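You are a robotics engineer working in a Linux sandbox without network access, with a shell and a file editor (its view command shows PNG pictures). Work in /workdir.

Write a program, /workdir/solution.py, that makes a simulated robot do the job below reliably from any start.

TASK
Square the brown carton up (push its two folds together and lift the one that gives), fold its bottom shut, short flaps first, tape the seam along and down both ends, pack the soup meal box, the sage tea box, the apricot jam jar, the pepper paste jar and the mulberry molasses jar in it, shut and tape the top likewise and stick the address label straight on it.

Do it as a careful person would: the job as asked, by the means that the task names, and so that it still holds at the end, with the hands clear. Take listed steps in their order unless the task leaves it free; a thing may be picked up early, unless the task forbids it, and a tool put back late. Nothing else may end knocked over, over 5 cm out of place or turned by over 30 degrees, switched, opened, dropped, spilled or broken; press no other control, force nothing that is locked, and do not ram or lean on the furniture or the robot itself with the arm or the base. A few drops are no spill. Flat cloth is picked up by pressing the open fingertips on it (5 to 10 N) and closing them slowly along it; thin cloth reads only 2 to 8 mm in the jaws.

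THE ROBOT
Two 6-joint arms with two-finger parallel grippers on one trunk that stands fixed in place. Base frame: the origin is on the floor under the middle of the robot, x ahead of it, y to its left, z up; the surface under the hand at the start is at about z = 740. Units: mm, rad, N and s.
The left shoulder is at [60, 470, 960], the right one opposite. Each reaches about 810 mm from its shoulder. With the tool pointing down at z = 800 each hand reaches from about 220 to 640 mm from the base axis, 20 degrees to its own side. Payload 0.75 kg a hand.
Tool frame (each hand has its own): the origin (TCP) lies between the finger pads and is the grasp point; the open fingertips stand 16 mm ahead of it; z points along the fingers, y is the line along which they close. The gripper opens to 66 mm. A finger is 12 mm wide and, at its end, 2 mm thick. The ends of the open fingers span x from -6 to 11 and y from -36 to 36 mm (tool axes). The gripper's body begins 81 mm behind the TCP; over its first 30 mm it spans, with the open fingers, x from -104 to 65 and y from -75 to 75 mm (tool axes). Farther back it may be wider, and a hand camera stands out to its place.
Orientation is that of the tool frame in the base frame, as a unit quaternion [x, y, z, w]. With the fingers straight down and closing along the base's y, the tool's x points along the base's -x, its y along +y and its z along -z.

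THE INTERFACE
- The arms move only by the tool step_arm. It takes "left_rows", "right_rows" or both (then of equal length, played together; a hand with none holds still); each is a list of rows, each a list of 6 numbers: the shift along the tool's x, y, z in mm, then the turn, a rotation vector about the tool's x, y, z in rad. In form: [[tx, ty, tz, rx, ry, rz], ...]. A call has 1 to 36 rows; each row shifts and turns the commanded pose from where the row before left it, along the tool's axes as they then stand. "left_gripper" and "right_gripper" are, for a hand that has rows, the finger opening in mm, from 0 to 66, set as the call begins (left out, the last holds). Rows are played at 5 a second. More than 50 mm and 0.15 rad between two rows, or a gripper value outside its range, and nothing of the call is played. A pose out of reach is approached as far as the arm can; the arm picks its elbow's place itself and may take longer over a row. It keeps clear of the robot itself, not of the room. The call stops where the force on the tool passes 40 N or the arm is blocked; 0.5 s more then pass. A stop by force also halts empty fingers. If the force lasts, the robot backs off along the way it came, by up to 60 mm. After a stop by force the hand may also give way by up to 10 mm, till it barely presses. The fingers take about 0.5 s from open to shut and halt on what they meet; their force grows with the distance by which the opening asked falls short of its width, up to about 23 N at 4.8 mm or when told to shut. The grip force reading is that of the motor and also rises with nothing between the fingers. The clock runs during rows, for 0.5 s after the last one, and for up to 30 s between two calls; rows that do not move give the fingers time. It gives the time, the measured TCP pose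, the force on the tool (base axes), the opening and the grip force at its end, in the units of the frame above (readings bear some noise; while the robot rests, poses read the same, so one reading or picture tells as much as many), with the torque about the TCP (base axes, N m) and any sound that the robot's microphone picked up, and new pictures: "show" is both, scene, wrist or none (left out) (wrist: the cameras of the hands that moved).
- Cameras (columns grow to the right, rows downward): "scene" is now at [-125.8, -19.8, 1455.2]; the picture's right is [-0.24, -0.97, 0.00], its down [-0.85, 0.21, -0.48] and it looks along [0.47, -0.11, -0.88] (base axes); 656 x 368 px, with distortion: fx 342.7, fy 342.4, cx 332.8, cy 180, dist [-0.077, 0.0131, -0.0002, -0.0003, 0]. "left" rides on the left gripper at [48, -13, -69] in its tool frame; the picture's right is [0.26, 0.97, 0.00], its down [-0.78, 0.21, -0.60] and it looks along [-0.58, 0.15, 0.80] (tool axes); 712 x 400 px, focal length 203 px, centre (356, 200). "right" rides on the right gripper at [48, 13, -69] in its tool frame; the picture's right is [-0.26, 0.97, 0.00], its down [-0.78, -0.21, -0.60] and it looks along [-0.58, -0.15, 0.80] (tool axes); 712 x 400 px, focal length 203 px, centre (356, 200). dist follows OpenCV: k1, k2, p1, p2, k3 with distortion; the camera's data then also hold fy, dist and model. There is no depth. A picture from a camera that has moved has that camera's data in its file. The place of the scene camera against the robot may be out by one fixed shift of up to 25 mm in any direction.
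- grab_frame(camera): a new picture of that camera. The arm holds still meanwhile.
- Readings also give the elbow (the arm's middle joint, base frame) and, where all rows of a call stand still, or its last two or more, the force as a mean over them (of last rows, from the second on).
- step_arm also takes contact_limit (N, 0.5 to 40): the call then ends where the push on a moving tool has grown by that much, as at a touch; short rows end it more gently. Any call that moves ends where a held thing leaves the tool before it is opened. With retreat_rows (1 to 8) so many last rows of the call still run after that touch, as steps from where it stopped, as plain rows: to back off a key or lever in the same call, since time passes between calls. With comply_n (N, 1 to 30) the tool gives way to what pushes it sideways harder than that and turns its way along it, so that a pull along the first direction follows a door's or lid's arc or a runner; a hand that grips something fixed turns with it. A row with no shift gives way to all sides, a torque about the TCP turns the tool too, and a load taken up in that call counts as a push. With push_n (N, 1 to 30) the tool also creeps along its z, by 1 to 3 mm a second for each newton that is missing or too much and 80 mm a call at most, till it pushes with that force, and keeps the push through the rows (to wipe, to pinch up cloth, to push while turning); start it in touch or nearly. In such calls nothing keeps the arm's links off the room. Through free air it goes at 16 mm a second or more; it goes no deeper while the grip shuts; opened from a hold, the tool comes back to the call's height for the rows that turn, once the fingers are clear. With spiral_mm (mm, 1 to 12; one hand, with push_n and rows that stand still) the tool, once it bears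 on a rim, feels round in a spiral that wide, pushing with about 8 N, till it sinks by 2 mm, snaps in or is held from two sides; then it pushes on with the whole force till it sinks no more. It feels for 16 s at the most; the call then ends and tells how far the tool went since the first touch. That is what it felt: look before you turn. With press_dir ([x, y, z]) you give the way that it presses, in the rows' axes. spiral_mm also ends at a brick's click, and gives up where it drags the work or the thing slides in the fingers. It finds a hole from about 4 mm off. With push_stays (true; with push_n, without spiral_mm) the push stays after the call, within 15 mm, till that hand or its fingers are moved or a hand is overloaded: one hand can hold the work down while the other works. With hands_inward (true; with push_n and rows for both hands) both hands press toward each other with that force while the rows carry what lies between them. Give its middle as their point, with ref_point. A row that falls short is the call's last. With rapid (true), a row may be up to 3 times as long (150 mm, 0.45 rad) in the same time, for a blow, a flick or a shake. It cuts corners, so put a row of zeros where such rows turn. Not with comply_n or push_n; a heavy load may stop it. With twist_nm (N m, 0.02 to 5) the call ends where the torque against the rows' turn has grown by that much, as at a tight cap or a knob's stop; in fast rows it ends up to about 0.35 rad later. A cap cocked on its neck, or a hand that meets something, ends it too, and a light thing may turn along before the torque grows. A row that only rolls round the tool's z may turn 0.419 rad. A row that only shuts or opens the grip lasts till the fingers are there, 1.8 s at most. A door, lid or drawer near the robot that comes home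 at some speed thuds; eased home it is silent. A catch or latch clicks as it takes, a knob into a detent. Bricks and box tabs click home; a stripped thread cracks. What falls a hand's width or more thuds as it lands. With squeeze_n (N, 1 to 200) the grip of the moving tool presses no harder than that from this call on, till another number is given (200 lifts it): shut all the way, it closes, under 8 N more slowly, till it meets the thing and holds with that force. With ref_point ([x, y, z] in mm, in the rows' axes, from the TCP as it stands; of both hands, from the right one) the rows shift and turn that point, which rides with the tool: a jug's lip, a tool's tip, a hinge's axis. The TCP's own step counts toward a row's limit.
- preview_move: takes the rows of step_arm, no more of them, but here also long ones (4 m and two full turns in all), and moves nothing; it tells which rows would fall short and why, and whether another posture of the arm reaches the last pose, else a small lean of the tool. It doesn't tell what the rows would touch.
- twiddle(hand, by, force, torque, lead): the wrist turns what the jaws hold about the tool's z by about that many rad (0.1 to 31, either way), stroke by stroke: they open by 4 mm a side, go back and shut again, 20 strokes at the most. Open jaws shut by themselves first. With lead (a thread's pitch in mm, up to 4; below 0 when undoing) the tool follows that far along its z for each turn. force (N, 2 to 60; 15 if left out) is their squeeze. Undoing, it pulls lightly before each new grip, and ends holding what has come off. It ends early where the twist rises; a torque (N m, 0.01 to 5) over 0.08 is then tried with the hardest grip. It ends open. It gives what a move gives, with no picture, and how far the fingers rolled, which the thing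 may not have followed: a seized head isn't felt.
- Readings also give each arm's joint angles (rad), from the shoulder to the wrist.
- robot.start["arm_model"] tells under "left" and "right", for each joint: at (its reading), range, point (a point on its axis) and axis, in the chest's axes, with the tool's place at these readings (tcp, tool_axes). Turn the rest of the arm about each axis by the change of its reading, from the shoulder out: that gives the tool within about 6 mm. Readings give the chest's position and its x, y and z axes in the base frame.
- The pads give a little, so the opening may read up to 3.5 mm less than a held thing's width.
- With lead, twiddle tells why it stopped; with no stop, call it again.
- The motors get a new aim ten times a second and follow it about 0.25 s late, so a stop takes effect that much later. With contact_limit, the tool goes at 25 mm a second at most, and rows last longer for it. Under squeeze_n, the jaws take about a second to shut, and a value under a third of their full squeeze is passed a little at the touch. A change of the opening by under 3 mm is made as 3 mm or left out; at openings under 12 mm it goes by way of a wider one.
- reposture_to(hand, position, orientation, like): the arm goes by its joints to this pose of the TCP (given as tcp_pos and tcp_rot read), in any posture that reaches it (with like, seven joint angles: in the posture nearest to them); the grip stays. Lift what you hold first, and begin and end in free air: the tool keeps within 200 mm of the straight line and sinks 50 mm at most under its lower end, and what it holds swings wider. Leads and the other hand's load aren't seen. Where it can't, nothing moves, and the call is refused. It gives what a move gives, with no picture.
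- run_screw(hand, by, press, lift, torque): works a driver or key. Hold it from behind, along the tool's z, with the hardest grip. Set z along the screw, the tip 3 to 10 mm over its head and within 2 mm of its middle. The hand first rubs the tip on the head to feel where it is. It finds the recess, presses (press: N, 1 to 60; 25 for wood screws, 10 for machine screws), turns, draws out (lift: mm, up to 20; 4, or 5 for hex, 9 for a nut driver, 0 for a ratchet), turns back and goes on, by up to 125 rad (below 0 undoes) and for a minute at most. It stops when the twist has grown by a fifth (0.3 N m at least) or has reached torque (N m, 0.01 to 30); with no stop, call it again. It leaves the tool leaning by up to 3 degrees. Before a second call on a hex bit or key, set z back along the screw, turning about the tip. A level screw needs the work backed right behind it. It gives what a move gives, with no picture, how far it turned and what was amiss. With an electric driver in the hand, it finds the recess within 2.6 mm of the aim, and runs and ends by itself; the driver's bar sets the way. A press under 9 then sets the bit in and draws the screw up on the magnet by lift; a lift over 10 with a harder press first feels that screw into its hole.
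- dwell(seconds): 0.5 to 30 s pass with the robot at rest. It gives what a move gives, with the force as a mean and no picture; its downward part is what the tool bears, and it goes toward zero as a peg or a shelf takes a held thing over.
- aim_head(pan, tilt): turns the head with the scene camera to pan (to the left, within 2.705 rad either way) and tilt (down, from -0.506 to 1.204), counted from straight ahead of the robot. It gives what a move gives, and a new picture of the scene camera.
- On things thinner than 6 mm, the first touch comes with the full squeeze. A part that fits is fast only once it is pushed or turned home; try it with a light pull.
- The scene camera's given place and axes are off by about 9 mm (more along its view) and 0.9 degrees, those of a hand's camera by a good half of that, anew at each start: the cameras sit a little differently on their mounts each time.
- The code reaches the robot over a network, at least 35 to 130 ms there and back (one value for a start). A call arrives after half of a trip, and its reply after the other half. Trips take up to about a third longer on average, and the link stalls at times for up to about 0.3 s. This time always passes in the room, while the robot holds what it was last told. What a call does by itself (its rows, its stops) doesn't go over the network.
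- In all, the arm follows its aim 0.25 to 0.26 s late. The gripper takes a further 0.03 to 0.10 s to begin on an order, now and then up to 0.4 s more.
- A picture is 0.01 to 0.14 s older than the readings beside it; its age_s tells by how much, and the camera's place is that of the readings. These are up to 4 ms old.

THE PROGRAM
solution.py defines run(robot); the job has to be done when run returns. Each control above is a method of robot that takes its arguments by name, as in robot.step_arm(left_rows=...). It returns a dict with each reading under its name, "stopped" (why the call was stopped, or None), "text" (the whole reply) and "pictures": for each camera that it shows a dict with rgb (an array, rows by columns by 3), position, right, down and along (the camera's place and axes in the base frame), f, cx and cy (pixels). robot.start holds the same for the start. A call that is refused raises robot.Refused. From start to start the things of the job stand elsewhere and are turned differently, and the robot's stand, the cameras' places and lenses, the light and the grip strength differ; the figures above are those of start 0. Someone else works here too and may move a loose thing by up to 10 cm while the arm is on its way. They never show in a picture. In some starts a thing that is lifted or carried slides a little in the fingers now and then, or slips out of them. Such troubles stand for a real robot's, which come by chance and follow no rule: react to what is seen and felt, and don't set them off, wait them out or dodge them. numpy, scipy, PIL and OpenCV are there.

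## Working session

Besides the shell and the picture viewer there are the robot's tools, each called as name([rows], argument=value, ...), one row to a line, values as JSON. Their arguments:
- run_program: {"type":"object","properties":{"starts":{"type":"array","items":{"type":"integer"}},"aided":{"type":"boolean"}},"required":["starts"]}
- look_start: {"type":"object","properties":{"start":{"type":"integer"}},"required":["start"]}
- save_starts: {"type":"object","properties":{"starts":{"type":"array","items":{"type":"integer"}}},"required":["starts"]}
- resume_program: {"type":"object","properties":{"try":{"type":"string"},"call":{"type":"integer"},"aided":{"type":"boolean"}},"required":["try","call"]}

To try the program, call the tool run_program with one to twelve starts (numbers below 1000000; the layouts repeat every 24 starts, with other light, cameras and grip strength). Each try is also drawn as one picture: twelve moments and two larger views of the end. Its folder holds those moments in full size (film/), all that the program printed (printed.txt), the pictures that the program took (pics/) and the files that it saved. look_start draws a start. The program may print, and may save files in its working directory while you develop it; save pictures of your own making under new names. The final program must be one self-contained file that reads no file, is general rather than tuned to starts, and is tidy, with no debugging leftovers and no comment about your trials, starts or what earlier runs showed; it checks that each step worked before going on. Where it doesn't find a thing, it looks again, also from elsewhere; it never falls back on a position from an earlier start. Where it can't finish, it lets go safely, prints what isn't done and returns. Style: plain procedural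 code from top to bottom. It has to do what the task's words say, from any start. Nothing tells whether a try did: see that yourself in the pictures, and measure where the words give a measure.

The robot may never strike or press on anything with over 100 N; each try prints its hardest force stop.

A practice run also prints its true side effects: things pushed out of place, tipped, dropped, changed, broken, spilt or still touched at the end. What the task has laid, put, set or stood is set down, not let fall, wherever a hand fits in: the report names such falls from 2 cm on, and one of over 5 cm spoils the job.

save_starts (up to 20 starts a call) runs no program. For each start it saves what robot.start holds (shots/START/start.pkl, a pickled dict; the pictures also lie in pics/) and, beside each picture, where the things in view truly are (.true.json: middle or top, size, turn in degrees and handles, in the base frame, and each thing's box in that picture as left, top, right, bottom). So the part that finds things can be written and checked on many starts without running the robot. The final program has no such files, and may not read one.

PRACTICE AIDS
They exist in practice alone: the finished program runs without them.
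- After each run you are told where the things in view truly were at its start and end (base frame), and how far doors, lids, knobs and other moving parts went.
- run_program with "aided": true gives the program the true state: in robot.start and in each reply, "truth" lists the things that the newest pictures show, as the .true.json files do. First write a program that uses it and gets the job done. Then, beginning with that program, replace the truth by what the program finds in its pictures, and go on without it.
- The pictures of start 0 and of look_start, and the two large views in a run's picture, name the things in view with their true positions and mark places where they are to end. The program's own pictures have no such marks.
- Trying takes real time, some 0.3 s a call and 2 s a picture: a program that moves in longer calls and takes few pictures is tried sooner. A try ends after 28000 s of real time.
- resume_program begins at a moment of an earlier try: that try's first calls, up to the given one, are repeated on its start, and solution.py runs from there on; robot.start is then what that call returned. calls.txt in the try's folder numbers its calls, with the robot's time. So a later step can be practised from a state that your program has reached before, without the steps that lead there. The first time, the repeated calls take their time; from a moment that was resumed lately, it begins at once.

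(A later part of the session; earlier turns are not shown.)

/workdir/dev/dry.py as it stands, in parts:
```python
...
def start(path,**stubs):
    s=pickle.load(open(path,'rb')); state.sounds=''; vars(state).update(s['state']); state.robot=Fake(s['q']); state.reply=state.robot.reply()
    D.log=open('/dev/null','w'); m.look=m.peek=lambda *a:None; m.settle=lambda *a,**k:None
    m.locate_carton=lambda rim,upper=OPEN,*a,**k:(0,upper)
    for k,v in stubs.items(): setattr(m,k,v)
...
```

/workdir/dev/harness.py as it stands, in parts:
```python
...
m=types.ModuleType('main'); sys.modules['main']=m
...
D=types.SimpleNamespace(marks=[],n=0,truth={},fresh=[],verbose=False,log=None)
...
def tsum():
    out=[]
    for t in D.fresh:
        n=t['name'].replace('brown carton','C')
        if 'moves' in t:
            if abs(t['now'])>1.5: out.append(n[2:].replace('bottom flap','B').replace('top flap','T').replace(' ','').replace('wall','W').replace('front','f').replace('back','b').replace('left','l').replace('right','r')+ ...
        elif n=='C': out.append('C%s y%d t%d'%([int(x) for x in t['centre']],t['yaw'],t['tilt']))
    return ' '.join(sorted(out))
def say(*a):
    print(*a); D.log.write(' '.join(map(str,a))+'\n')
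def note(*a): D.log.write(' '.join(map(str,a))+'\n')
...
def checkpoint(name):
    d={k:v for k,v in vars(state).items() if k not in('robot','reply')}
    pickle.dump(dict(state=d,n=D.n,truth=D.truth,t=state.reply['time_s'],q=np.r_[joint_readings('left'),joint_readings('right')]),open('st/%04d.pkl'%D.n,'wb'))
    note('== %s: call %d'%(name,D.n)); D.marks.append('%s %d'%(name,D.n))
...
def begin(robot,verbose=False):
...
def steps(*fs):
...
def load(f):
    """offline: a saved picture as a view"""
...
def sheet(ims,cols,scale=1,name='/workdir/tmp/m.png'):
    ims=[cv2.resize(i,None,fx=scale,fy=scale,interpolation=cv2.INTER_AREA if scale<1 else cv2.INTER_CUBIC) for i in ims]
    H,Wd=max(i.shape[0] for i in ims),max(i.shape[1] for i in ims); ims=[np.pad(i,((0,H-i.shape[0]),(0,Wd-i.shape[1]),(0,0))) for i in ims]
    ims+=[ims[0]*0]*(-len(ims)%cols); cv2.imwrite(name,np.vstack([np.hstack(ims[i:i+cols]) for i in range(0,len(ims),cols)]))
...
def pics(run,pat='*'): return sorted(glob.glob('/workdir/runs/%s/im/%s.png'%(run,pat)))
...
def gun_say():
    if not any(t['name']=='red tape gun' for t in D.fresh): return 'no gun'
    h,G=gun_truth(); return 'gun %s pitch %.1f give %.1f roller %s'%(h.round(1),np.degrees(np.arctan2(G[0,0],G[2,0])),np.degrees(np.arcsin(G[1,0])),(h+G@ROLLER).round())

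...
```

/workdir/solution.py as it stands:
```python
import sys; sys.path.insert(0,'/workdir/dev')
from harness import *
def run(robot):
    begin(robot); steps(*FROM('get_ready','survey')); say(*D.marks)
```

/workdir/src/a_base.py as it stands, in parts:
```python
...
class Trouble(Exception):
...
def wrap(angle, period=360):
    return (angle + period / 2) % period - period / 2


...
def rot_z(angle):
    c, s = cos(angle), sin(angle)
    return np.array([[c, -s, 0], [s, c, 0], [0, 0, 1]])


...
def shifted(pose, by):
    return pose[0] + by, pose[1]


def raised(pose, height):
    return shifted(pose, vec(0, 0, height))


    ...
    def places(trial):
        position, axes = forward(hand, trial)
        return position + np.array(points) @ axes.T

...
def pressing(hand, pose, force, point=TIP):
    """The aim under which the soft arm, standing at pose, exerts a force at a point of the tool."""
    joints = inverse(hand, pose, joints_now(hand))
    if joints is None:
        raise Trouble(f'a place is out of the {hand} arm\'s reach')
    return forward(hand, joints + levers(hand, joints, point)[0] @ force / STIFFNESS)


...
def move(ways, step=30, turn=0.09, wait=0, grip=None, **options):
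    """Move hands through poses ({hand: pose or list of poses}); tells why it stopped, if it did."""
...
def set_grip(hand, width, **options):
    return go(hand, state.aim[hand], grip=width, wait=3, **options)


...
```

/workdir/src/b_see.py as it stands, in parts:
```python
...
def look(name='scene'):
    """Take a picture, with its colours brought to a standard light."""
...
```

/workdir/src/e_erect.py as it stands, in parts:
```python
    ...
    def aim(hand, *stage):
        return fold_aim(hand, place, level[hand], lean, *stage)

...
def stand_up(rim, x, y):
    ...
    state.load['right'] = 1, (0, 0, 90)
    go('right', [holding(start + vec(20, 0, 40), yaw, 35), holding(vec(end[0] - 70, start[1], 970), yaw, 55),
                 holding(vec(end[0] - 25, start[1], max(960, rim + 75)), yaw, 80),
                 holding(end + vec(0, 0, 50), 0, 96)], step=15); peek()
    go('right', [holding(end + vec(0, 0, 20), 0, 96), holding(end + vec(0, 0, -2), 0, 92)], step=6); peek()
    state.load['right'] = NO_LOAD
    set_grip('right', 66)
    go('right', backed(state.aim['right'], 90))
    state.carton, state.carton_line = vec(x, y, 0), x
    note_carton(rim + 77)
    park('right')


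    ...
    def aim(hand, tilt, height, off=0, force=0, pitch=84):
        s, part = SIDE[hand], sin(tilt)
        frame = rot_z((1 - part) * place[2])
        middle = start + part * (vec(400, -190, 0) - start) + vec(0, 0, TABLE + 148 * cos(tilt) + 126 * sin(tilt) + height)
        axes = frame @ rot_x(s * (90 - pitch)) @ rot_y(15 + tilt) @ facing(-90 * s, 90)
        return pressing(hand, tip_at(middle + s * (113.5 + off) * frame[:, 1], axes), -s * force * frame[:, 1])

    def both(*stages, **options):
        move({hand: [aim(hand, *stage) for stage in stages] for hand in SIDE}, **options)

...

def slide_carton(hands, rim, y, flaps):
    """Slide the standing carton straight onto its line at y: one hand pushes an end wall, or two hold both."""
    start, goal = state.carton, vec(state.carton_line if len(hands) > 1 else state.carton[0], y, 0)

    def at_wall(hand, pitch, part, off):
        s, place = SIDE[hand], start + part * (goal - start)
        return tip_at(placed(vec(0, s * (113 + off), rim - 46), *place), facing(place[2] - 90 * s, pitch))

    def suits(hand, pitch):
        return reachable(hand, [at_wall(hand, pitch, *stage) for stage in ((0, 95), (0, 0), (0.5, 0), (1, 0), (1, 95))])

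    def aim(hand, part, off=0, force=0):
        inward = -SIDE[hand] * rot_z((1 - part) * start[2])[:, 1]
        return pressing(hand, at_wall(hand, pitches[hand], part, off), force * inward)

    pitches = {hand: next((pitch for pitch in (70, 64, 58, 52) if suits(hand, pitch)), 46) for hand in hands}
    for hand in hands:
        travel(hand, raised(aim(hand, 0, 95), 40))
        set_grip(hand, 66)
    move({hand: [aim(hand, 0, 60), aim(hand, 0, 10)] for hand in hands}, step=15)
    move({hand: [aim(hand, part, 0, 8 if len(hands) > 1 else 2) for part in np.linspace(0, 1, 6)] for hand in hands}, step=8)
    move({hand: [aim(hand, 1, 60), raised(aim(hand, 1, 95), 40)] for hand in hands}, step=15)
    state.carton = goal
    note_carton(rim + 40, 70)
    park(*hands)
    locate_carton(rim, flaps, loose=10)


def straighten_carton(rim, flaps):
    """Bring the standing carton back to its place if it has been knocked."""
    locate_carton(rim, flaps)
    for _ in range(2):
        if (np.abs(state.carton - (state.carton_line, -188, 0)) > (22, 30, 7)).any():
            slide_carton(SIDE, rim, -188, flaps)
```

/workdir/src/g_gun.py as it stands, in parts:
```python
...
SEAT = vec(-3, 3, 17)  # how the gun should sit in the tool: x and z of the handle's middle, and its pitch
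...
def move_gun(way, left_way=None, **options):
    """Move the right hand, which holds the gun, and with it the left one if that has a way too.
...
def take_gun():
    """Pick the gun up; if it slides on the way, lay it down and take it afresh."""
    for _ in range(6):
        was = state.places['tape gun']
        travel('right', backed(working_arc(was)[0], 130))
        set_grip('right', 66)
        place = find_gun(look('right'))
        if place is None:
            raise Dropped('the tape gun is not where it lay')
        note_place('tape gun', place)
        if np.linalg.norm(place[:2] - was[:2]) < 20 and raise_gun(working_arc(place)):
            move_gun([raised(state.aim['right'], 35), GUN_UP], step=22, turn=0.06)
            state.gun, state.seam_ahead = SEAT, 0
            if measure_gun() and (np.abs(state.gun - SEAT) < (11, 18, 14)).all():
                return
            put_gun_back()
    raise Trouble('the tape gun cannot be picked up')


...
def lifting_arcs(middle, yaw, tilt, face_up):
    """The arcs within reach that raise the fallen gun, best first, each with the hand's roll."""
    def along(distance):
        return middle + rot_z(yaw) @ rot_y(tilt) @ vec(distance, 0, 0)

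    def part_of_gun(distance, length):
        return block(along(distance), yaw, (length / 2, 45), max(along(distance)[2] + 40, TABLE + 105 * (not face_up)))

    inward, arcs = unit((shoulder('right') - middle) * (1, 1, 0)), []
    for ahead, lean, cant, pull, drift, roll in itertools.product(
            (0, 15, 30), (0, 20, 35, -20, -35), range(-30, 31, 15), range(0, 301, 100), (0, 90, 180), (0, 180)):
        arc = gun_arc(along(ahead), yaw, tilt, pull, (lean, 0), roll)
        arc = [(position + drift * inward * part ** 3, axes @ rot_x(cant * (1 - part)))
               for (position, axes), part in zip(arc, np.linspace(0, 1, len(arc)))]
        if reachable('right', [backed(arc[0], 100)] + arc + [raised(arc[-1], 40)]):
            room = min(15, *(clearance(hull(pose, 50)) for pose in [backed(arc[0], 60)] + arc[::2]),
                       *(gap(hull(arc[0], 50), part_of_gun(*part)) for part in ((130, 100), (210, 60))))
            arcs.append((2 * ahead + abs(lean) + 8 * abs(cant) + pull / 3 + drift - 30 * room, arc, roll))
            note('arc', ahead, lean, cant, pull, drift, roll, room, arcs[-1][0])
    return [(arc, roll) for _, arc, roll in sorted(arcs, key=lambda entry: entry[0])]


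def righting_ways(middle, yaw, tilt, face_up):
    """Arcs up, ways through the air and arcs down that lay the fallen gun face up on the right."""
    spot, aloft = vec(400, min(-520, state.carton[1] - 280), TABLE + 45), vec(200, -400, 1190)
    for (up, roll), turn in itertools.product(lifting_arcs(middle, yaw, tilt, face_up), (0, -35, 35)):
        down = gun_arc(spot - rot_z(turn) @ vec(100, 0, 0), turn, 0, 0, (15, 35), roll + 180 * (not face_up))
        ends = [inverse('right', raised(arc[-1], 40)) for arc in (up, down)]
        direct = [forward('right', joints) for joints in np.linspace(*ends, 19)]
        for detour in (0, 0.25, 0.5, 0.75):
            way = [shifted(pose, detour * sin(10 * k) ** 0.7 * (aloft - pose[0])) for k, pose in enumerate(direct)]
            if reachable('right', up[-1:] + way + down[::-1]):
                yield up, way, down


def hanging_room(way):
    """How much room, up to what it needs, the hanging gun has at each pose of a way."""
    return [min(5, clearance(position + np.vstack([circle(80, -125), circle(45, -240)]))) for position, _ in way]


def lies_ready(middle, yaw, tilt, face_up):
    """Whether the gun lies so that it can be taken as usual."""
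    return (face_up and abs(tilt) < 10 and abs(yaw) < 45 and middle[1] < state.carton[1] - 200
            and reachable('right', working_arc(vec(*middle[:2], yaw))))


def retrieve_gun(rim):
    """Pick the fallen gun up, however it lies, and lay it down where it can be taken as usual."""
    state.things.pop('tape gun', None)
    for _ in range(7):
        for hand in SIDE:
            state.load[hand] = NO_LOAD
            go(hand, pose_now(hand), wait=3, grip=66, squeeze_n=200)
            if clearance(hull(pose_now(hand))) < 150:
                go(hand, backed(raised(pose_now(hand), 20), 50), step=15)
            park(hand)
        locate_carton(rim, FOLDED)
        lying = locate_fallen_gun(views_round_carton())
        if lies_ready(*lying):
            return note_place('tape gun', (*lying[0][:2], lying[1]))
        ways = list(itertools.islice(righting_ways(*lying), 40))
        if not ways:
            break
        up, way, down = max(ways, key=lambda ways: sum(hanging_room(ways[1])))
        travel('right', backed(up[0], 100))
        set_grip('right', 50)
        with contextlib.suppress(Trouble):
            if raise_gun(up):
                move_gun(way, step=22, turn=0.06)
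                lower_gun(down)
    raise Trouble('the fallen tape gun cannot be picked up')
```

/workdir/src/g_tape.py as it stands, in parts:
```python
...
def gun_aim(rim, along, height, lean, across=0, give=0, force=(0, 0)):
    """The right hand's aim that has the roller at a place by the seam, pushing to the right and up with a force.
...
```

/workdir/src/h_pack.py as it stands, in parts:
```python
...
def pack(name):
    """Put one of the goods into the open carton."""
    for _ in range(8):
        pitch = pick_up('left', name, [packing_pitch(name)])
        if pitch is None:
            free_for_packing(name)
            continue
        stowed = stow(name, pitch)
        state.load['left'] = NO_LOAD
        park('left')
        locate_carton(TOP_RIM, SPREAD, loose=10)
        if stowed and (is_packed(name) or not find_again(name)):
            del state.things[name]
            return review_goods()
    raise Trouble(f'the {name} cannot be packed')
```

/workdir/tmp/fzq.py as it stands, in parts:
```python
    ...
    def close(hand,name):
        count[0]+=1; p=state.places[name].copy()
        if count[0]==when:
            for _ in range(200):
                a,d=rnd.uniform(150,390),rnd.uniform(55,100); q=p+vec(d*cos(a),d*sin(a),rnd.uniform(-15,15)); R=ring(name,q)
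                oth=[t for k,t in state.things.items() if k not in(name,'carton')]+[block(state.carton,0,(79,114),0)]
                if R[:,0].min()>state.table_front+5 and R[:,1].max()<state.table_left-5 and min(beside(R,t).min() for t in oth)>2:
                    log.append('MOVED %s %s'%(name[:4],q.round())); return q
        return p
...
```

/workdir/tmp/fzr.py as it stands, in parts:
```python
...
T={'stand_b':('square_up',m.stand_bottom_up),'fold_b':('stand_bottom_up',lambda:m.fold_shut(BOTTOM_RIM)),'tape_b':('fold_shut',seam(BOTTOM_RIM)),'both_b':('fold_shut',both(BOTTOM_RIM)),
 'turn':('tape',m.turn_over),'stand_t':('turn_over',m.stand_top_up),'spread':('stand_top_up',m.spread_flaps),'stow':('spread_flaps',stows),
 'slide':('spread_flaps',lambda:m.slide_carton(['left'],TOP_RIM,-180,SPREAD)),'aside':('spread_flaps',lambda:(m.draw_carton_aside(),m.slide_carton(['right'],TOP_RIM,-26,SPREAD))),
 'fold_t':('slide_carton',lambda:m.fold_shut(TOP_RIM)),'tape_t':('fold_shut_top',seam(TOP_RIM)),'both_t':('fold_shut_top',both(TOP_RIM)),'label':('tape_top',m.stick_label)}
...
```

```bash
cd /workdir && python3 - <<'E'
s=open('src/g_gun.py').read()
def rep(a,b):
    global s
    assert s.count(a)==1,a
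    s=s.replace(a,b)
rep("            note('arc', ahead, lean, cant, pull, drift, roll, room, arcs[-1][0])\n","")
rep("""best first, each with the hand's roll.""","""best first, each with its cost and the hand's roll.""")
rep("    return [(arc, roll) for _, arc, roll in sorted(arcs, key=lambda entry: entry[0])]\n","    return sorted(arcs, key=lambda entry: entry[0])\n")
rep('''    """Arcs up, ways through the air and arcs down that lay the fallen gun face up on the right."""''',
    '''    """Costs, arcs up, ways through the air and arcs down that lay the fallen gun face up on the right."""''')
rep("for (up, roll), turn in itertools","for (cost, up, roll), turn in itertools")
rep("                yield up, way, down\n","                yield cost - 10 * sum(hanging_room(way)), up, way, down\n")
rep("        up, way, down = max(ways, key=lambda ways: sum(hanging_room(ways[1])))\n","        _, up, way, down = min(ways, key=lambda entry: entry[0])\n")
a=s.index("def hanging_room("); b=s.index("def lies_ready(")
h=s[a:b]; s=s[:a]+s[b:]
s=s.replace("def righting_ways(",h+"def righting_ways(")
open('src/g_gun.py','w').write(s)
E
python3 tmp/fzr.py 20 tape_b tape_t; grep "==" runs/182_start64/log.txt | tr '\n' ';'; grep "==" runs/174_start16/log.txt | tr '\n' ';'; cat tmp/whole.py
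cat > tmp/edge.py <<'E'
import sys; sys.path.insert(0,'/workdir/dev')
from harness import *
_w=m.working_arc; D.k=[(26,0,0),(0,32,0)]
_r=m.raise_gun
def rg(arc):
    if D.k:
        arc=_w(state.places['tape gun'],SEAT+D.k[0]) if D.k[0][0] else [shifted(p,-22*vec(cos(a),0,-sin(a))) for p,a in zip(arc,np.linspace(0,95,20))]
        D.k.pop(0)
    return _r(arc)
m.raise_gun=rg
_m=m.measure_gun
def mg(*a):
    r=_m(*a); say('seat',state.gun.round(),r,gun_say()); return r
m.measure_gun=mg
_l=m.lower_gun
def lg(arc):
    _l(arc); look(); t=T('red tape gun'); say('laid',vec(*t['handles'][0]),t['yaw'],t['tilt'],'home',state.gun_home.round(),state.sounds.split())
m.lower_gun=lg
def run(robot):
    begin(robot)
    steps(take_gun,put_gun_back)
E
cp tmp/edge.py solution.py; grep -n "" runs/174_start16/calls.txt | sed -n 1,3p
```

```text
tape_b 0 of 20
tape_t 0 of 20
== get_ready: call 3;== calibrate: call 48;== survey: call 49;== clear_goods: call 148;== square_up: call 217;== stand_bottom_up: call 229;== fold_shut: call 272;== tape: call 338;== turn_over: call 356;== stand_top_up: call 368;== spread_flaps: call 390;== pack: call 409;== pack: call 429;== pack: call 449;== pack: call 468;== pack: call 488;== slide_carton: call 495;== fold_shut: call 548;== tape: call 614;== stick_label: call 688;== get_ready: call 3;== calibrate: call 49;== survey: call 50;== clear_goods: call 149;== square_up: call 210;== stand_bottom_up: call 222;== fold_shut: call 264;== tape: call 330;== turn_over: call 348;== stand_top_up: call 360;== spread_flaps: call 382;== pack: call 403;== pack: call 423;== pack: call 444;== pack: call 468;== pack: call 488;== slide_carton: call 495;== fold_shut: call 548;== tape: call 615;== stick_label: call 675;import sys; sys.path.insert(0,'/workdir/dev')
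from harness import *
def run(robot):
    begin(robot); steps(*FROM()); say(*D.marks)
1:1 2.3 s reposture_to
2:2 4.2 s reposture_to
3:3 5.5 s aim_head
```

resume_program(try="174_start16", call=50, aided=true)

```text
start 16: the program ran to its end; ended at 164 s after 46 calls; force stops 0; side effects: none; picture: runs/188_start16/film.png
truly, at the start (base frame, mm): brown carton middle [445.0, -275.0, 742.0], turned -90.0 degrees; soup meal box middle [455.0, -85.0, 754.0], turned -90.0 degrees; brown carton inside top [400.0, -275.0, 818.0], turned -90.0 degrees; sage tea box middle [452.0, 31.0, 753.0], turned 57.0 degrees; apricot jam jar middle [340.0, -100.0, 770.0], turned -90.0 degrees; pepper paste jar middle [334.0, 30.0, 770.0], turned -124.0 degrees; mulberry molasses jar middle [317.0, 144.0, 770.0], turned 124.0 degrees; address label middle [570.0, -65.0, 815.0], turned -90.0 degrees; brown carton back wall middle [445.0, -425.0, 751.0], turned to 178.0 degrees (shut 90.0, open 0.0); brown carton back top flap middle [534.0, -425.0, 751.0], turned to 0.0 degrees (shut 90.0, open 0.0); brown carton left wall middle [445.0, -240.0, 748.0], turned to 2.0 degrees (shut 90.0, open 0.0); brown carton back bottom flap middle [356.0, -425.0, 751.0], turned to 0.0 degrees (shut 90.0, open 0.0); brown carton front top flap middle [534.0, -275.0, 742.0], turned to 0.0 degrees (shut 90.0, open 0.0); brown carton left top flap middle [530.0, -240.0, 748.0], turned to 0.0 degrees (shut 90.0, open 0.0); brown carton front bottom flap middle [356.0, -275.0, 742.0], turned to 0.0 degrees (shut 90.0, open 0.0); brown carton left bottom flap middle [360.0, -240.0, 748.0], turned to 0.0 degrees (shut 90.0, open 0.0)
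truly, at the end (base frame, mm): brown carton middle [445.0, -275.0, 742.0], turned -90.0 degrees; soup meal box middle [455.0, -85.0, 754.0], turned -90.0 degrees; brown carton inside top [400.0, -275.0, 818.0], turned -90.0 degrees; sage tea box middle [452.0, 31.0, 753.0], turned 57.0 degrees; apricot jam jar middle [340.0, -100.0, 770.0], turned -90.0 degrees; pepper paste jar middle [334.0, 30.0, 770.0], turned -124.0 degrees; mulberry molasses jar middle [317.0, 144.0, 770.0], turned 124.0 degrees; address label middle [570.0, -65.0, 815.0], turned -90.0 degrees; brown carton back bottom flap middle [356.0, -425.0, 751.0], turned to 0.0 degrees (shut 90.0, open 0.0); brown carton back wall middle [445.0, -425.0, 751.0], turned to 178.0 degrees (shut 90.0, open 0.0); red tape gun middle [477.0, -658.0, 769.0], turned 10.0 degrees
truly, parts that move: brown carton back wall turns from 90 (shut) to 0 (open) degrees: 178 at the start, 178 to 178 on the way, 178 at the end; brown carton back top flap turns from 90 (shut) to 0 (open) degrees: 0 at the start, 0 to 0 on the way, 0 at the end; brown carton left wall turns from 90 (shut) to 0 (open) degrees: 2 at the start, 2 to 2 on the way, 2 at the end; brown carton back bottom flap turns from 90 (shut) to 0 (open) degrees: 0 at the start, 0 to 0 on the way, 0 at the end; brown carton front top flap turns from 90 (shut) to 0 (open) degrees: 0 at the start, 0 to 0 on the way, 0 at the end; brown carton left top flap turns from 90 (shut) to 0 (open) degrees: 0 at the start, 0 to 0 on the way, 0 at the end; brown carton front bottom flap turns from 90 (shut) to 0 (open) degrees: 0 at the start, 0 to 0 on the way, 0 at the end; brown carton left bottom flap turns from 90 (shut) to 0 (open) degrees: 0 at the start, 0 to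 0 on the way, 0 at the end
seat [20.  7.  7.] True gun [23.8 -4.   1.3] pitch 6.6 give -0.0 roller [ 51. -37. 232.]
seat [21.  6.  6.] True gun [24.8 -4.6  1. ] pitch 6.6 give -0.0 roller [ 51. -38. 231.]
laid [ 380. -690.  769.] 10.0 0 home [ 385. -686.   11.] []
seat [ 2. 15. 20.] True gun [ 8.4 -4.2 21.6] pitch 14.9 give -0.3 roller [ 68. -39. 246.]
seat [ 5. 21. 17.] True gun [ 8.4 -4.2 21.6] pitch 15.6 give -0.3 roller [ 71. -39. 245.]
laid [ 388. -692.  769.] 10.0 0 home [ 385. -686.   11.] []
```

```bash
cd /workdir && python3 - <<'E'
s=open('src/g_gun.py').read()
def rep(a,b):
    global s
    assert s.count(a)==1,a
    s=s.replace(a,b)
rep('''take it afresh."""
    for _ in range(6):''','''take it afresh."""
    for leeway in range(9, 33, 4):''')
rep("(np.abs(state.gun - SEAT) < (11, 18, 14)).all():","np.abs(state.gun - SEAT).max() < leeway:")
open('src/g_gun.py','w').write(s)
E
sed -n 84,112p src/g_gun.py
cat > tmp/drop3.py <<'E'
import sys; sys.path.insert(0,'/workdir/dev')
from harness import *
R=BOTTOM_RIM
def gs():
    t=T('red tape gun'); return 'gun truly %s yaw %d tilt %d'%(vec(*t['handles'][0]),t['yaw'],t['tilt'])
_l=m.locate_fallen_gun
def l(v):
    r=_l(v); say('  seen',r[0].round(),round(wrap(r[1])),round(r[2]),r[3],gs(),'carton',state.carton.round()); return r
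m.locate_fallen_gun=l
def once(*stage):
    take_gun()
    move_gun([gun_aim(R,*s) for s in ((200,110,25),stage)],step=15)
    say('release',stage,'call',D.n); set_grip('right',66); set_grip('right',0); checkpoint('dropped')
    retrieve_gun(R); straighten_carton(R,FOLDED); say('  recovered',state.carton.round())
def run(robot):
    begin(robot)
    steps((once,200,-60,40),(once,175,30,55),(once,230,40,10)); say(*D.marks); look()
E
cp tmp/drop3.py solution.py
```

```text
def take_gun():
    """Pick the gun up; if it slides on the way, lay it down and take it afresh."""
    for leeway in range(9, 33, 4):
        was = state.places['tape gun']
        travel('right', backed(working_arc(was)[0], 130))
        set_grip('right', 66)
        place = find_gun(look('right'))
        if place is None:
            raise Dropped('the tape gun is not where it lay')
        note_place('tape gun', place)
        if np.linalg.norm(place[:2] - was[:2]) < 20 and raise_gun(working_arc(place)):
            move_gun([raised(state.aim['right'], 35), GUN_UP], step=22, turn=0.06)
            state.gun, state.seam_ahead = SEAT, 0
            if measure_gun() and np.abs(state.gun - SEAT).max() < leeway:
                return
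            put_gun_back()
    raise Trouble('the tape gun cannot be picked up')


def put_gun_back():
    move_gun([GUN_UP], step=25, turn=0.06)
    measure_gun()
    lower_gun(working_arc(state.gun_home, state.gun))
    note_place('tape gun', state.gun_home)
    park('right')
```

resume_program(try="174_start16", call=264, aided=true)

```text
start 16: the program ran to its end; ended at 1342 s after 422 calls; force stops 0; side effects: pc carton is still touched; pc gun is still touched; picture: runs/189_start16/film.png
truly, at the start (base frame, mm): brown carton middle [445.0, -275.0, 742.0], turned -90.0 degrees; soup meal box middle [455.0, -85.0, 754.0], turned -90.0 degrees; brown carton inside top [400.0, -275.0, 818.0], turned -90.0 degrees; sage tea box middle [452.0, 31.0, 753.0], turned 57.0 degrees; apricot jam jar middle [340.0, -100.0, 770.0], turned -90.0 degrees; pepper paste jar middle [334.0, 30.0, 770.0], turned -124.0 degrees; mulberry molasses jar middle [317.0, 144.0, 770.0], turned 124.0 degrees; address label middle [570.0, -65.0, 815.0], turned -90.0 degrees; brown carton back wall middle [445.0, -425.0, 751.0], turned to 178.0 degrees (shut 90.0, open 0.0); brown carton back top flap middle [534.0, -425.0, 751.0], turned to 0.0 degrees (shut 90.0, open 0.0); brown carton left wall middle [445.0, -240.0, 748.0], turned to 2.0 degrees (shut 90.0, open 0.0); brown carton back bottom flap middle [356.0, -425.0, 751.0], turned to 0.0 degrees (shut 90.0, open 0.0); brown carton front top flap middle [534.0, -275.0, 742.0], turned to 0.0 degrees (shut 90.0, open 0.0); brown carton left top flap middle [530.0, -240.0, 748.0], turned to 0.0 degrees (shut 90.0, open 0.0); brown carton front bottom flap middle [356.0, -275.0, 742.0], turned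 to 0.0 degrees (shut 90.0, open 0.0); brown carton left bottom flap middle [360.0, -240.0, 748.0], turned to 0.0 degrees (shut 90.0, open 0.0)
truly, at the end (base frame, mm): brown carton middle [174.0, -128.0, 844.0], turned -89.0 degrees; soup meal box middle [302.0, 280.0, 754.0], turned -63.0 degrees; brown carton inside top [237.0, -127.0, 907.0], turned -89.0 degrees; sage tea box middle [405.0, 292.0, 753.0], turned 59.0 degrees; apricot jam jar middle [582.0, 213.0, 770.0], turned -120.0 degrees; pepper paste jar middle [583.0, 292.0, 770.0], turned -154.0 degrees; mulberry molasses jar middle [503.0, 292.0, 770.0], turned 170.0 degrees; address label middle [570.0, -65.0, 815.0], turned -90.0 degrees; red tape gun middle [238.0, -317.0, 809.0], turned -30.0 degrees; brown carton right bottom flap middle [237.0, -201.0, 911.0], turned to 87.0 degrees (shut 90.0, open 0.0); brown carton back bottom flap middle [275.0, -127.0, 948.0], turned to 50.8 degrees (shut 90.0, open 0.0); brown carton front bottom flap middle [184.0, -128.0, 924.0], turned to 50.8 degrees (shut 90.0, open 0.0)
truly, parts that move: brown carton back wall turns from 90 (shut) to 0 (open) degrees: 178 at the start, 45 to 178 on the way, 90.1 at the end; brown carton back top flap turns from 90 (shut) to 0 (open) degrees: 0 at the start, 0 to 8.1 on the way, 0.7 at the end; brown carton left wall turns from 90 (shut) to 0 (open) degrees: 2 at the start, 2 to 135.1 on the way, 89.9 at the end; brown carton back bottom flap turns from 90 (shut) to 0 (open) degrees: 0 at the start, -16.4 to 90.4 on the way, 50.8 at the end; brown carton front top flap turns from 90 (shut) to 0 (open) degrees: 0 at the start, -5.1 to 3.2 on the way, 0.2 at the end; brown carton left top flap turns from 90 (shut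) to 0 (open) degrees: 0 at the start, -0.1 to 1.3 on the way, 1.2 at the end; brown carton front bottom flap turns from 90 (shut) to 0 (open) degrees: 0 at the start, 0 to 90.3 on the way, 50.8 at the end; brown carton left bottom flap turns from 90 (shut) to 0 (open) degrees: 0 at the start, 0 to 104.8 on the way, 87 at the end
release (200, -60, 40) call 278
  seen [ 219. -295.  760.] 9 -5 False gun truly [ 229. -294.  757.] yaw 8 tilt 174 carton [ 349. -113.    0.]
  seen [ 309. -478.  772.] -33 2 True gun truly [ 302. -475.  769.] yaw -33 tilt 0 carton [ 345. -106.   -0.]
  recovered [ 347. -187.    0.]
release (175, 30, 55) call 374
  seen [ 299. -149.  782.] -90 -28 False gun truly [ 304. -145.  772.] yaw -85 tilt 90 carton [328.  34. -21.]
  seen [ 300. -149.  783.] -94 -31 False gun truly [ 304. -145.  772.] yaw -85 tilt 90 carton [329.  34. -21.]
  seen [ 300. -148.  781.] -91 -28 False gun truly [ 304. -145.  772.] yaw -85 tilt 90 carton [329.  34. -21.]
  seen [ 303. -148.  776.] -78 -24 False gun truly [ 305. -145.  772.] yaw -85 tilt 90 carton [329.  34. -21.]
  seen [ 351. -474.  771.] 111 -1 True gun truly [ 350. -480.  769.] yaw 110 tilt 0 carton [329.  34. -21.]
  seen [ 304. -528.  773.] 0 0 True gun truly [ 295. -528.  769.] yaw -1 tilt 0 carton [329.  34. -21.]
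  recovered [ 249. -187.    0.]
release (230, 40, 10) call 623
  seen [ 178. -278.  891.] -30 50 False gun truly [ 157. -266.  868.] yaw -37 tilt 136 carton [ 243. -132.    1.]
#657 raise_gun.move_gun r[ 242 -313  899] F[ 0  0 -4] w0 STOP stopped in row 6 (right hand): the held thing left the tool; the comma
  seen [ 171. -264.  834.] -31 -36 False gun truly [ 175. -262.  855.] yaw -30 tilt 147 carton [ 245. -127.    2.]
FAILED once Trouble('the fallen tape gun cannot be picked up') [('once', 14), ('retrieve_gun', 274)]
dropped 280 once 359 dropped 376 once 609 dropped 625 failed 684
```

```bash
cd /workdir && grep -n "raise_gun\|seen\|slide_carton\|carton \[\|recovered\|release" runs/189_start16/log.txt | sed -n '/release (175/,/release (230/p' | grep -v "views_round" | cut -c1-170 | head -70
```

```text
169:release (175, 30, 55) call 374
183:      carton [328.  34. -21.] skew -2 [53. 88. 51. 88.] cerr [-2.7  2.9  1. ]
206:  seen [ 299. -149.  782.] -90 -28 False gun truly [ 304. -145.  772.] yaw -85 tilt 90 carton [328.  34. -21.]
210:#405 retrieve_gun.raise_gun r[ 298 -182  842] F[1 0 4] w50
212:#406 retrieve_gun.raise_gun r[ 301 -180  813] F[-1  0  2] w50 STOP stopped in row 6 (right hand): the force on the tool changed by as muc
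214:#407 retrieve_gun.raise_gun r[ 303 -178  813] F[ 1  0 -2] w15
216:#408 raise_gun.set_grip r[ 303 -178  813] F[ 2  1 -1] w66
218:#409 retrieve_gun.raise_gun r[ 301 -180  949] F[ 1  1 -2] w66
230:      carton [329.  34. -21.] skew -2 [53. 88. 50. 88.] cerr [-3.4  3.   1.2]
253:  seen [ 300. -149.  783.] -94 -31 False gun truly [ 304. -145.  772.] yaw -85 tilt 90 carton [329.  34. -21.]
257:#439 retrieve_gun.raise_gun r[ 299 -181  845] F[0 0 2] w50
259:#440 retrieve_gun.raise_gun r[ 301 -179  814] F[-1  1  2] w50 STOP stopped in row 6 (right hand): the force on the tool changed by as muc
261:#441 retrieve_gun.raise_gun r[ 302 -178  813] F[ 0  0 -1] w17
263:#442 raise_gun.move_gun r[ 281 -392 1162] F[3 1 3] w0
264:#443 raise_gun.move_gun r[ 281 -406 1161] F[4 2 3] w0
274:      carton [329.  34. -21.] skew -2 [53. 88. 50. 88.] cerr [-3.3  3.1  1.3]
297:  seen [ 300. -148.  781.] -91 -28 False gun truly [ 304. -145.  772.] yaw -85 tilt 90 carton [329.  34. -21.]
301:#472 retrieve_gun.raise_gun r[ 299 -182  843] F[1 0 2] w50
303:#473 retrieve_gun.raise_gun r[ 301 -180  813] F[-1  1  1] w50 STOP stopped in row 6 (right hand): the force on the tool changed by as muc
305:#474 retrieve_gun.raise_gun r[ 303 -179  813] F[1 1 0] w17
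307:#475 raise_gun.move_gun r[ 292 -397 1151] F[4 2 3] w0
308:#476 raise_gun.move_gun r[ 291 -411 1151] F[3 3 3] w0
318:      carton [329.  34. -21.] skew -1 [53. 88. 51. 88.] cerr [-3.1  3.3  1.4]
341:  seen [ 303. -148.  776.] -78 -24 False gun truly [ 305. -145.  772.] yaw -85 tilt 90 carton [329.  34. -21.]
345:#505 retrieve_gun.raise_gun r[ 310 -182  835] F[1 1 3] w50
347:#506 retrieve_gun.raise_gun r[ 310 -179  795] F[1 0 3] w50
349:#507 retrieve_gun.raise_gun r[ 309 -180  793] F[-3 -3  3] w35
351:#508 raise_gun.move_gun r[ 355 -385 1127] F[ 2  1 -5] w34
352:#509 raise_gun.move_gun r[ 359 -411 1126] F[ 6  1 -1] w34
354:#510 raise_gun.set_grip r[ 359 -411 1125] F[ 5  2 -1] w34
381:      carton [329.  34. -21.] skew -1 [53. 88. 51. 88.] cerr [-3.2  3.4  1.3]
404:  seen [ 351. -474.  771.] 111 -1 True gun truly [ 350. -480.  769.] yaw 110 tilt 0 carton [329.  34. -21.]
408:#549 retrieve_gun.raise_gun r[ 348 -466  813] F[0 0 3] w50
410:#550 retrieve_gun.raise_gun r[ 348 -467  773] F[2 0 3] w50
412:#551 retrieve_gun.raise_gun r[ 347 -466  772] F[-1 -1  1] w22
414:#552 raise_gun.move_gun r[ 266 -247 1012] F[-3 -5 -6] w22
415:#553 raise_gun.move_gun r[ 259 -227 1011] F[-2 -3 -5] w22
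417:#554 raise_gun.set_grip r[ 259 -227 1011] F[-4 -3 -6] w22
441:      carton [329.  34. -21.] skew -1 [53. 88. 51. 88.] cerr ?
464:  seen [ 304. -528.  773.] 0 0 True gun truly [ 295. -528.  769.] yaw -1 tilt 0 carton [329.  34. -21.]
467:      carton [329.  34. -21.] skew -1 [53. 88. 51. 88.] cerr [-3.3  3.3  1.3]
469:#591 slide_carton.set_grip l[407 242 918] F[-6  1  2] w66
472:#593 slide_carton.set_grip r[ 250 -175  917] F[0 0 2] w66
474:#594 straighten_carton.slide_carton l[377 163 877] F[ 6 -2 -3] w66 r[280 -95 876] F[-2 -4  3] w66
476:#595 straighten_carton.slide_carton l[350 -57 876] F[-3 15  2] w66 r[ 348 -315  878] F[-2 -7  1] w66
478:#596 straighten_carton.slide_carton l[349  36 917] F[ 4 -4 -4] w66 r[ 347 -411  919] F[ 0  1 -3] w66
484:      carton [ 252. -184.   -1.] skew 1 [48. 88. 52. 88.] cerr [4.  3.1 0.9]
486:#601 slide_carton.set_grip l[256  39 915] F[2 0 3] w66
489:#603 slide_carton.set_grip r[ 248 -407  916] F[0 1 3] w66
491:#604 straighten_carton.slide_carton l[254 -45 875] F[-2  5  3] w66 r[ 250 -322  876] F[ 3 -3 -4] w66
493:#605 straighten_carton.slide_carton l[346 -59 875] F[-6 14  2] w66 r[ 346 -317  877] F[-3 -8  3] w66
495:#606 straighten_carton.slide_carton l[349  36 915] F[ 5 -4 -4] w66 r[ 348 -411  917] F[ 1  0 -5] w66
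501:      carton [ 249. -187.    0.] skew 1 [47. 88. 54. 88.] cerr ?
502:  recovered [ 249. -187.    0.]
509:#614 take_gun.raise_gun r[ 301 -524  811] F[ 0 -1  3] w66
511:#615 take_gun.raise_gun r[ 312 -523  772] F[-3  0  2] w66
513:#616 take_gun.raise_gun r[ 314 -523  772] F[-2  1  1] w22
515:#617 raise_gun.move_gun r[ 546 -524 1007] F[-8  0 -7] w22
516:#618 raise_gun.move_gun r[ 566 -524 1005] F[-8  1 -6] w22
518:#619 raise_gun.set_grip r[ 566 -525 1004] F[-8  1 -6] w22
527:release (230, 40, 10) call 623
```

```bash
cd /workdir && ls runs/189_start16/im | grep png | awk -F. '$1>"585" && $1<"690"' | tr '\n' ' '; python3 - <<'E'
import sys; sys.path.insert(0,'/workdir/dev')
from harness import *
fs=[f for f in pics('189_start16','*s') if 585<int(f[-8:-5])<690]
ims=[cv2.imread(f) for f in fs]
for f,i in zip(fs,ims): cv2.putText(i,f[-8:-4],(5,20),0,0.7,(0,0,255),2)
sheet(ims[:9],3,0.9)
s=pickle.load(open('runs/189_start16/st/0609.pkl','rb'))['state']; print(s['table_front'],s['carton_line'])
E
```

```text
587l.png 589s.png 599s.png 609s.png 613r.png 622r.png 630s.png 631s.png 634r.png 637r.png 640r.png 643r.png 647l.png 650l.png 663s.png 664s.png 667r.png 670r.png 673r.png 676r.png 680l.png 683l.png 685s.png 686s.png 256 348
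```

View /workdir/tmp/m.png

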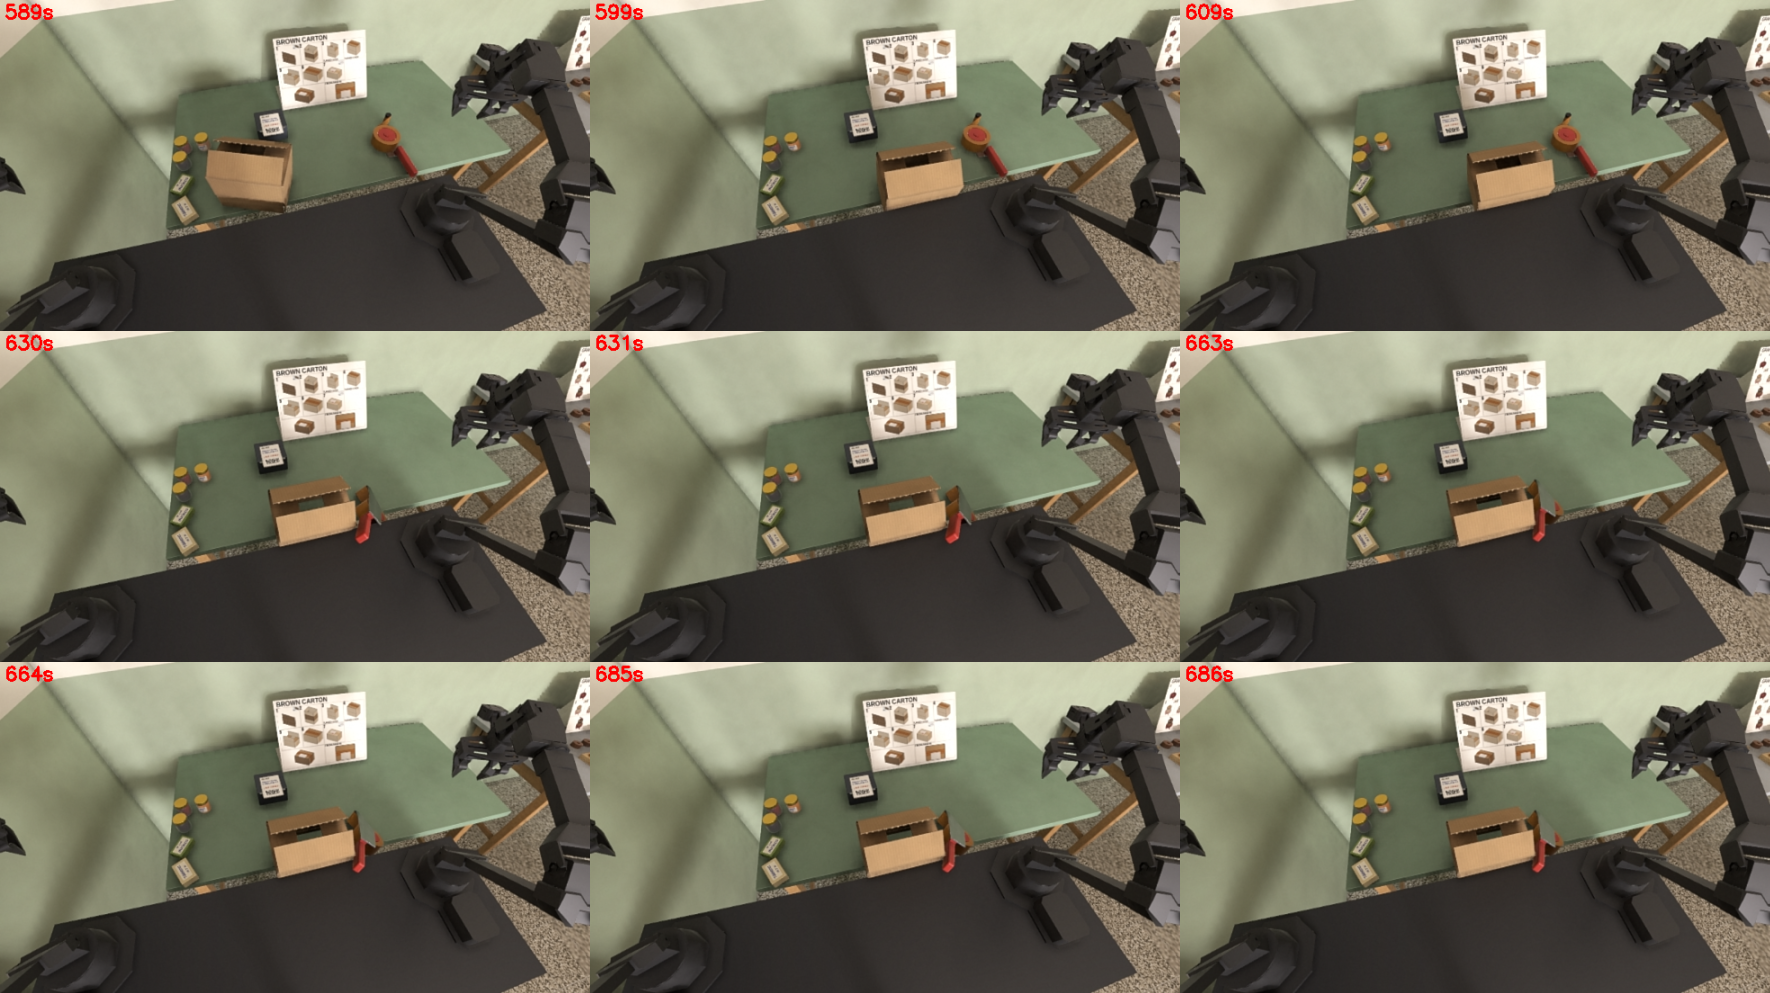

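```bash
cd /workdir && python3 - <<'E'
s=open('src/e_erect.py').read()
def rep(a,b):
    global s
    assert s.count(a)==1,a
    s=s.replace(a,b)
rep('''    """Slide the standing carton straight onto its line at y: one hand pushes an end wall, or two hold both."""
''','''    """Slide the standing carton straight onto its line at y: one hand pushes an end wall, or two hold both.

    While it stands on its flaps, which would catch on the table's edge, it is lifted a little.
    """
''')
rep("""    move({hand: [aim(hand, part, 0, 8 if len(hands) > 1 else 2) for part in np.linspace(0, 1, 6)] for hand in hands}, step=8)
""","""    move({hand: [raised(aim(hand, part, 0, force), height) for part, height in stages] for hand in hands}, step=8)
""")
rep("""    pitches = {hand: next(""","""    stages = [(0, 0), *((part, 18 * (rim == BOTTOM_RIM)) for part in np.linspace(0, 1, 6)), (1, 0)]
    force = 10 if len(hands) > 1 else 2
    pitches = {hand: next(""")
rep("""    def aim(hand, part, off=0, force=0):
        inward = -SIDE[hand] * rot_z((1 - part) * start[2])[:, 1]
        return pressing(hand, at_wall(hand, pitches[hand], part, off), force * inward)
""","""    def aim(hand, part, off=0, push=0):
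        inward = -SIDE[hand] * rot_z((1 - part) * start[2])[:, 1]
        return pressing(hand, at_wall(hand, pitches[hand], part, off), push * inward)
""")
open('src/e_erect.py','w').write(s)
s=open('src/g_gun.py').read()
rep("""            (0, 15, 30), (0, 20, 35, -20, -35), range(-30, 31, 15), range(0, 301, 100), (0, 90, 180), (0, 180)):""",
"""            (0, 15, 30) if tilt > -10 else (0, 18), (0, 20, 35, -20, -35), range(-30, 31, 15), range(0, 301, 100),
            (0, 90, 180), (0, 180)):""")
rep("""    for _ in range(7):
        for hand in SIDE:""","""    for _ in range(8):
        for hand in SIDE:""")
open('src/g_gun.py','w').write(s)
E
python3 tmp/fzr.py 40 slide aside both_t both_b
cat > tmp/sl.py <<'E'
import sys; sys.path.insert(0,'/workdir/dev')
from harness import *
R=BOTTOM_RIM
src=open('/workdir/src/e_erect.py').read(); src=src[src.index('def slide_carton'):src.index('def straighten_carton')]
exec(src.replace('def slide_carton','def displace').replace("vec(state.carton_line if len(hands) > 1 else state.carton[0], y, 0)","vec(*y)"),m.__dict__)
def once(*g):
    m.displace(SIDE,R,g,FOLDED); say('displaced',state.carton.round(),tsum())
    straighten_carton(R,FOLDED); say('straightened',state.carton.round(),tsum())
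def run(robot):
    begin(robot)
    steps((once,329,34,-21),(once,300,-100,15),(once,400,-60,25)); say(*D.marks)
E
cp tmp/sl.py solution.py
```

```text
slide 0 of 40
aside 0 of 40
both_t 0 of 40
both_b 0 of 40
```

resume_program(try="174_start16", call=264, aided=true)

```text
start 16: the program ran to its end; ended at 705 s after 87 calls; force stops 0; side effects: none; picture: runs/190_start16/film.png
truly, at the start (base frame, mm): brown carton middle [445.0, -275.0, 742.0], turned -90.0 degrees; soup meal box middle [455.0, -85.0, 754.0], turned -90.0 degrees; brown carton inside top [400.0, -275.0, 818.0], turned -90.0 degrees; sage tea box middle [452.0, 31.0, 753.0], turned 57.0 degrees; apricot jam jar middle [340.0, -100.0, 770.0], turned -90.0 degrees; pepper paste jar middle [334.0, 30.0, 770.0], turned -124.0 degrees; mulberry molasses jar middle [317.0, 144.0, 770.0], turned 124.0 degrees; address label middle [570.0, -65.0, 815.0], turned -90.0 degrees; brown carton back wall middle [445.0, -425.0, 751.0], turned to 178.0 degrees (shut 90.0, open 0.0); brown carton back top flap middle [534.0, -425.0, 751.0], turned to 0.0 degrees (shut 90.0, open 0.0); brown carton left wall middle [445.0, -240.0, 748.0], turned to 2.0 degrees (shut 90.0, open 0.0); brown carton back bottom flap middle [356.0, -425.0, 751.0], turned to 0.0 degrees (shut 90.0, open 0.0); brown carton front top flap middle [534.0, -275.0, 742.0], turned to 0.0 degrees (shut 90.0, open 0.0); brown carton left top flap middle [530.0, -240.0, 748.0], turned to 0.0 degrees (shut 90.0, open 0.0); brown carton front bottom flap middle [356.0, -275.0, 742.0], turned to 0.0 degrees (shut 90.0, open 0.0); brown carton left bottom flap middle [360.0, -240.0, 748.0], turned to 0.0 degrees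 (shut 90.0, open 0.0)
truly, at the end (base frame, mm): brown carton middle [247.0, -192.0, 862.0], turned -90.0 degrees; soup meal box middle [302.0, 280.0, 754.0], turned -63.0 degrees; sage tea box middle [405.0, 292.0, 753.0], turned 59.0 degrees; apricot jam jar middle [582.0, 213.0, 770.0], turned -120.0 degrees; pepper paste jar middle [583.0, 292.0, 770.0], turned -154.0 degrees; mulberry molasses jar middle [503.0, 292.0, 770.0], turned 170.0 degrees; address label middle [570.0, -65.0, 815.0], turned -90.0 degrees; brown carton right wall middle [325.0, -303.0, 864.0], turned to 89.9 degrees (shut 90.0, open 0.0); brown carton right bottom flap middle [323.0, -265.0, 913.0], turned to 87.0 degrees (shut 90.0, open 0.0); brown carton front bottom flap middle [275.0, -192.0, 938.0], turned to 50.4 degrees (shut 90.0, open 0.0); brown carton right top flap middle [327.0, -303.0, 779.0], turned to 0.2 degrees (shut 90.0, open 0.0); brown carton back bottom flap middle [370.0, -191.0, 941.0], turned to 50.4 degrees (shut 90.0, open 0.0); red tape gun middle [464.0, -656.0, 769.0], turned 10.0 degrees; brown carton back wall middle [401.0, -191.0, 866.0], turned to 90.1 degrees (shut 90.0, open 0.0)
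truly, parts that move: brown carton back wall turns from 90 (shut) to 0 (open) degrees: 178 at the start, 90.1 to 178 on the way, 90.1 at the end; brown carton back top flap turns from 90 (shut) to 0 (open) degrees: 0 at the start, 0 to 0.9 on the way, 0.8 at the end; brown carton left wall turns from 90 (shut) to 0 (open) degrees: 2 at the start, 2 to 89.9 on the way, 89.9 at the end; brown carton back bottom flap turns from 90 (shut) to 0 (open) degrees: 0 at the start, 0 to 51.9 on the way, 50.4 at the end; brown carton front top flap turns from 90 (shut) to 0 (open) degrees: 0 at the start, -1.4 to 0 on the way, -1.4 at the end; brown carton left top flap turns from 90 (shut) to 0 (open) degrees: 0 at the start, 0 to 0.2 on the way, 0.1 at the end; brown carton front bottom flap turns from 90 (shut) to 0 (open) degrees: 0 at the start, 0 to 52 on the way, 50.4 at the end; brown carton left bottom flap turns from 90 (shut) to 0 (open) degrees: 0 at the start, 0 to 87.3 on the way, 87 at the end
displaced [370.  16. -20.] C[303, 39, 866] y-110 t90
straightened [ 319. -187.    0.] C[243, -189, 862] y-90 t88 bB51 bW90 fB51 rB87 rW89
displaced [300. -99.  15.] C[227, -120, 861] y-76 t88 rB87 rW89
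straightened [ 327. -186.    0.] C[250, -189, 862] y-90 t88 bB51 bW90 fB51 rB87 rW89
displaced [ 283. -123.   22.] C[213, -152, 860] y-69 t87 fB50 rB87 rW89
straightened [ 324. -188.    1.] C[247, -192, 862] y-90 t88 bB50 bW90 fB50 rB87 rW89
once 299 once 320 once 351
```

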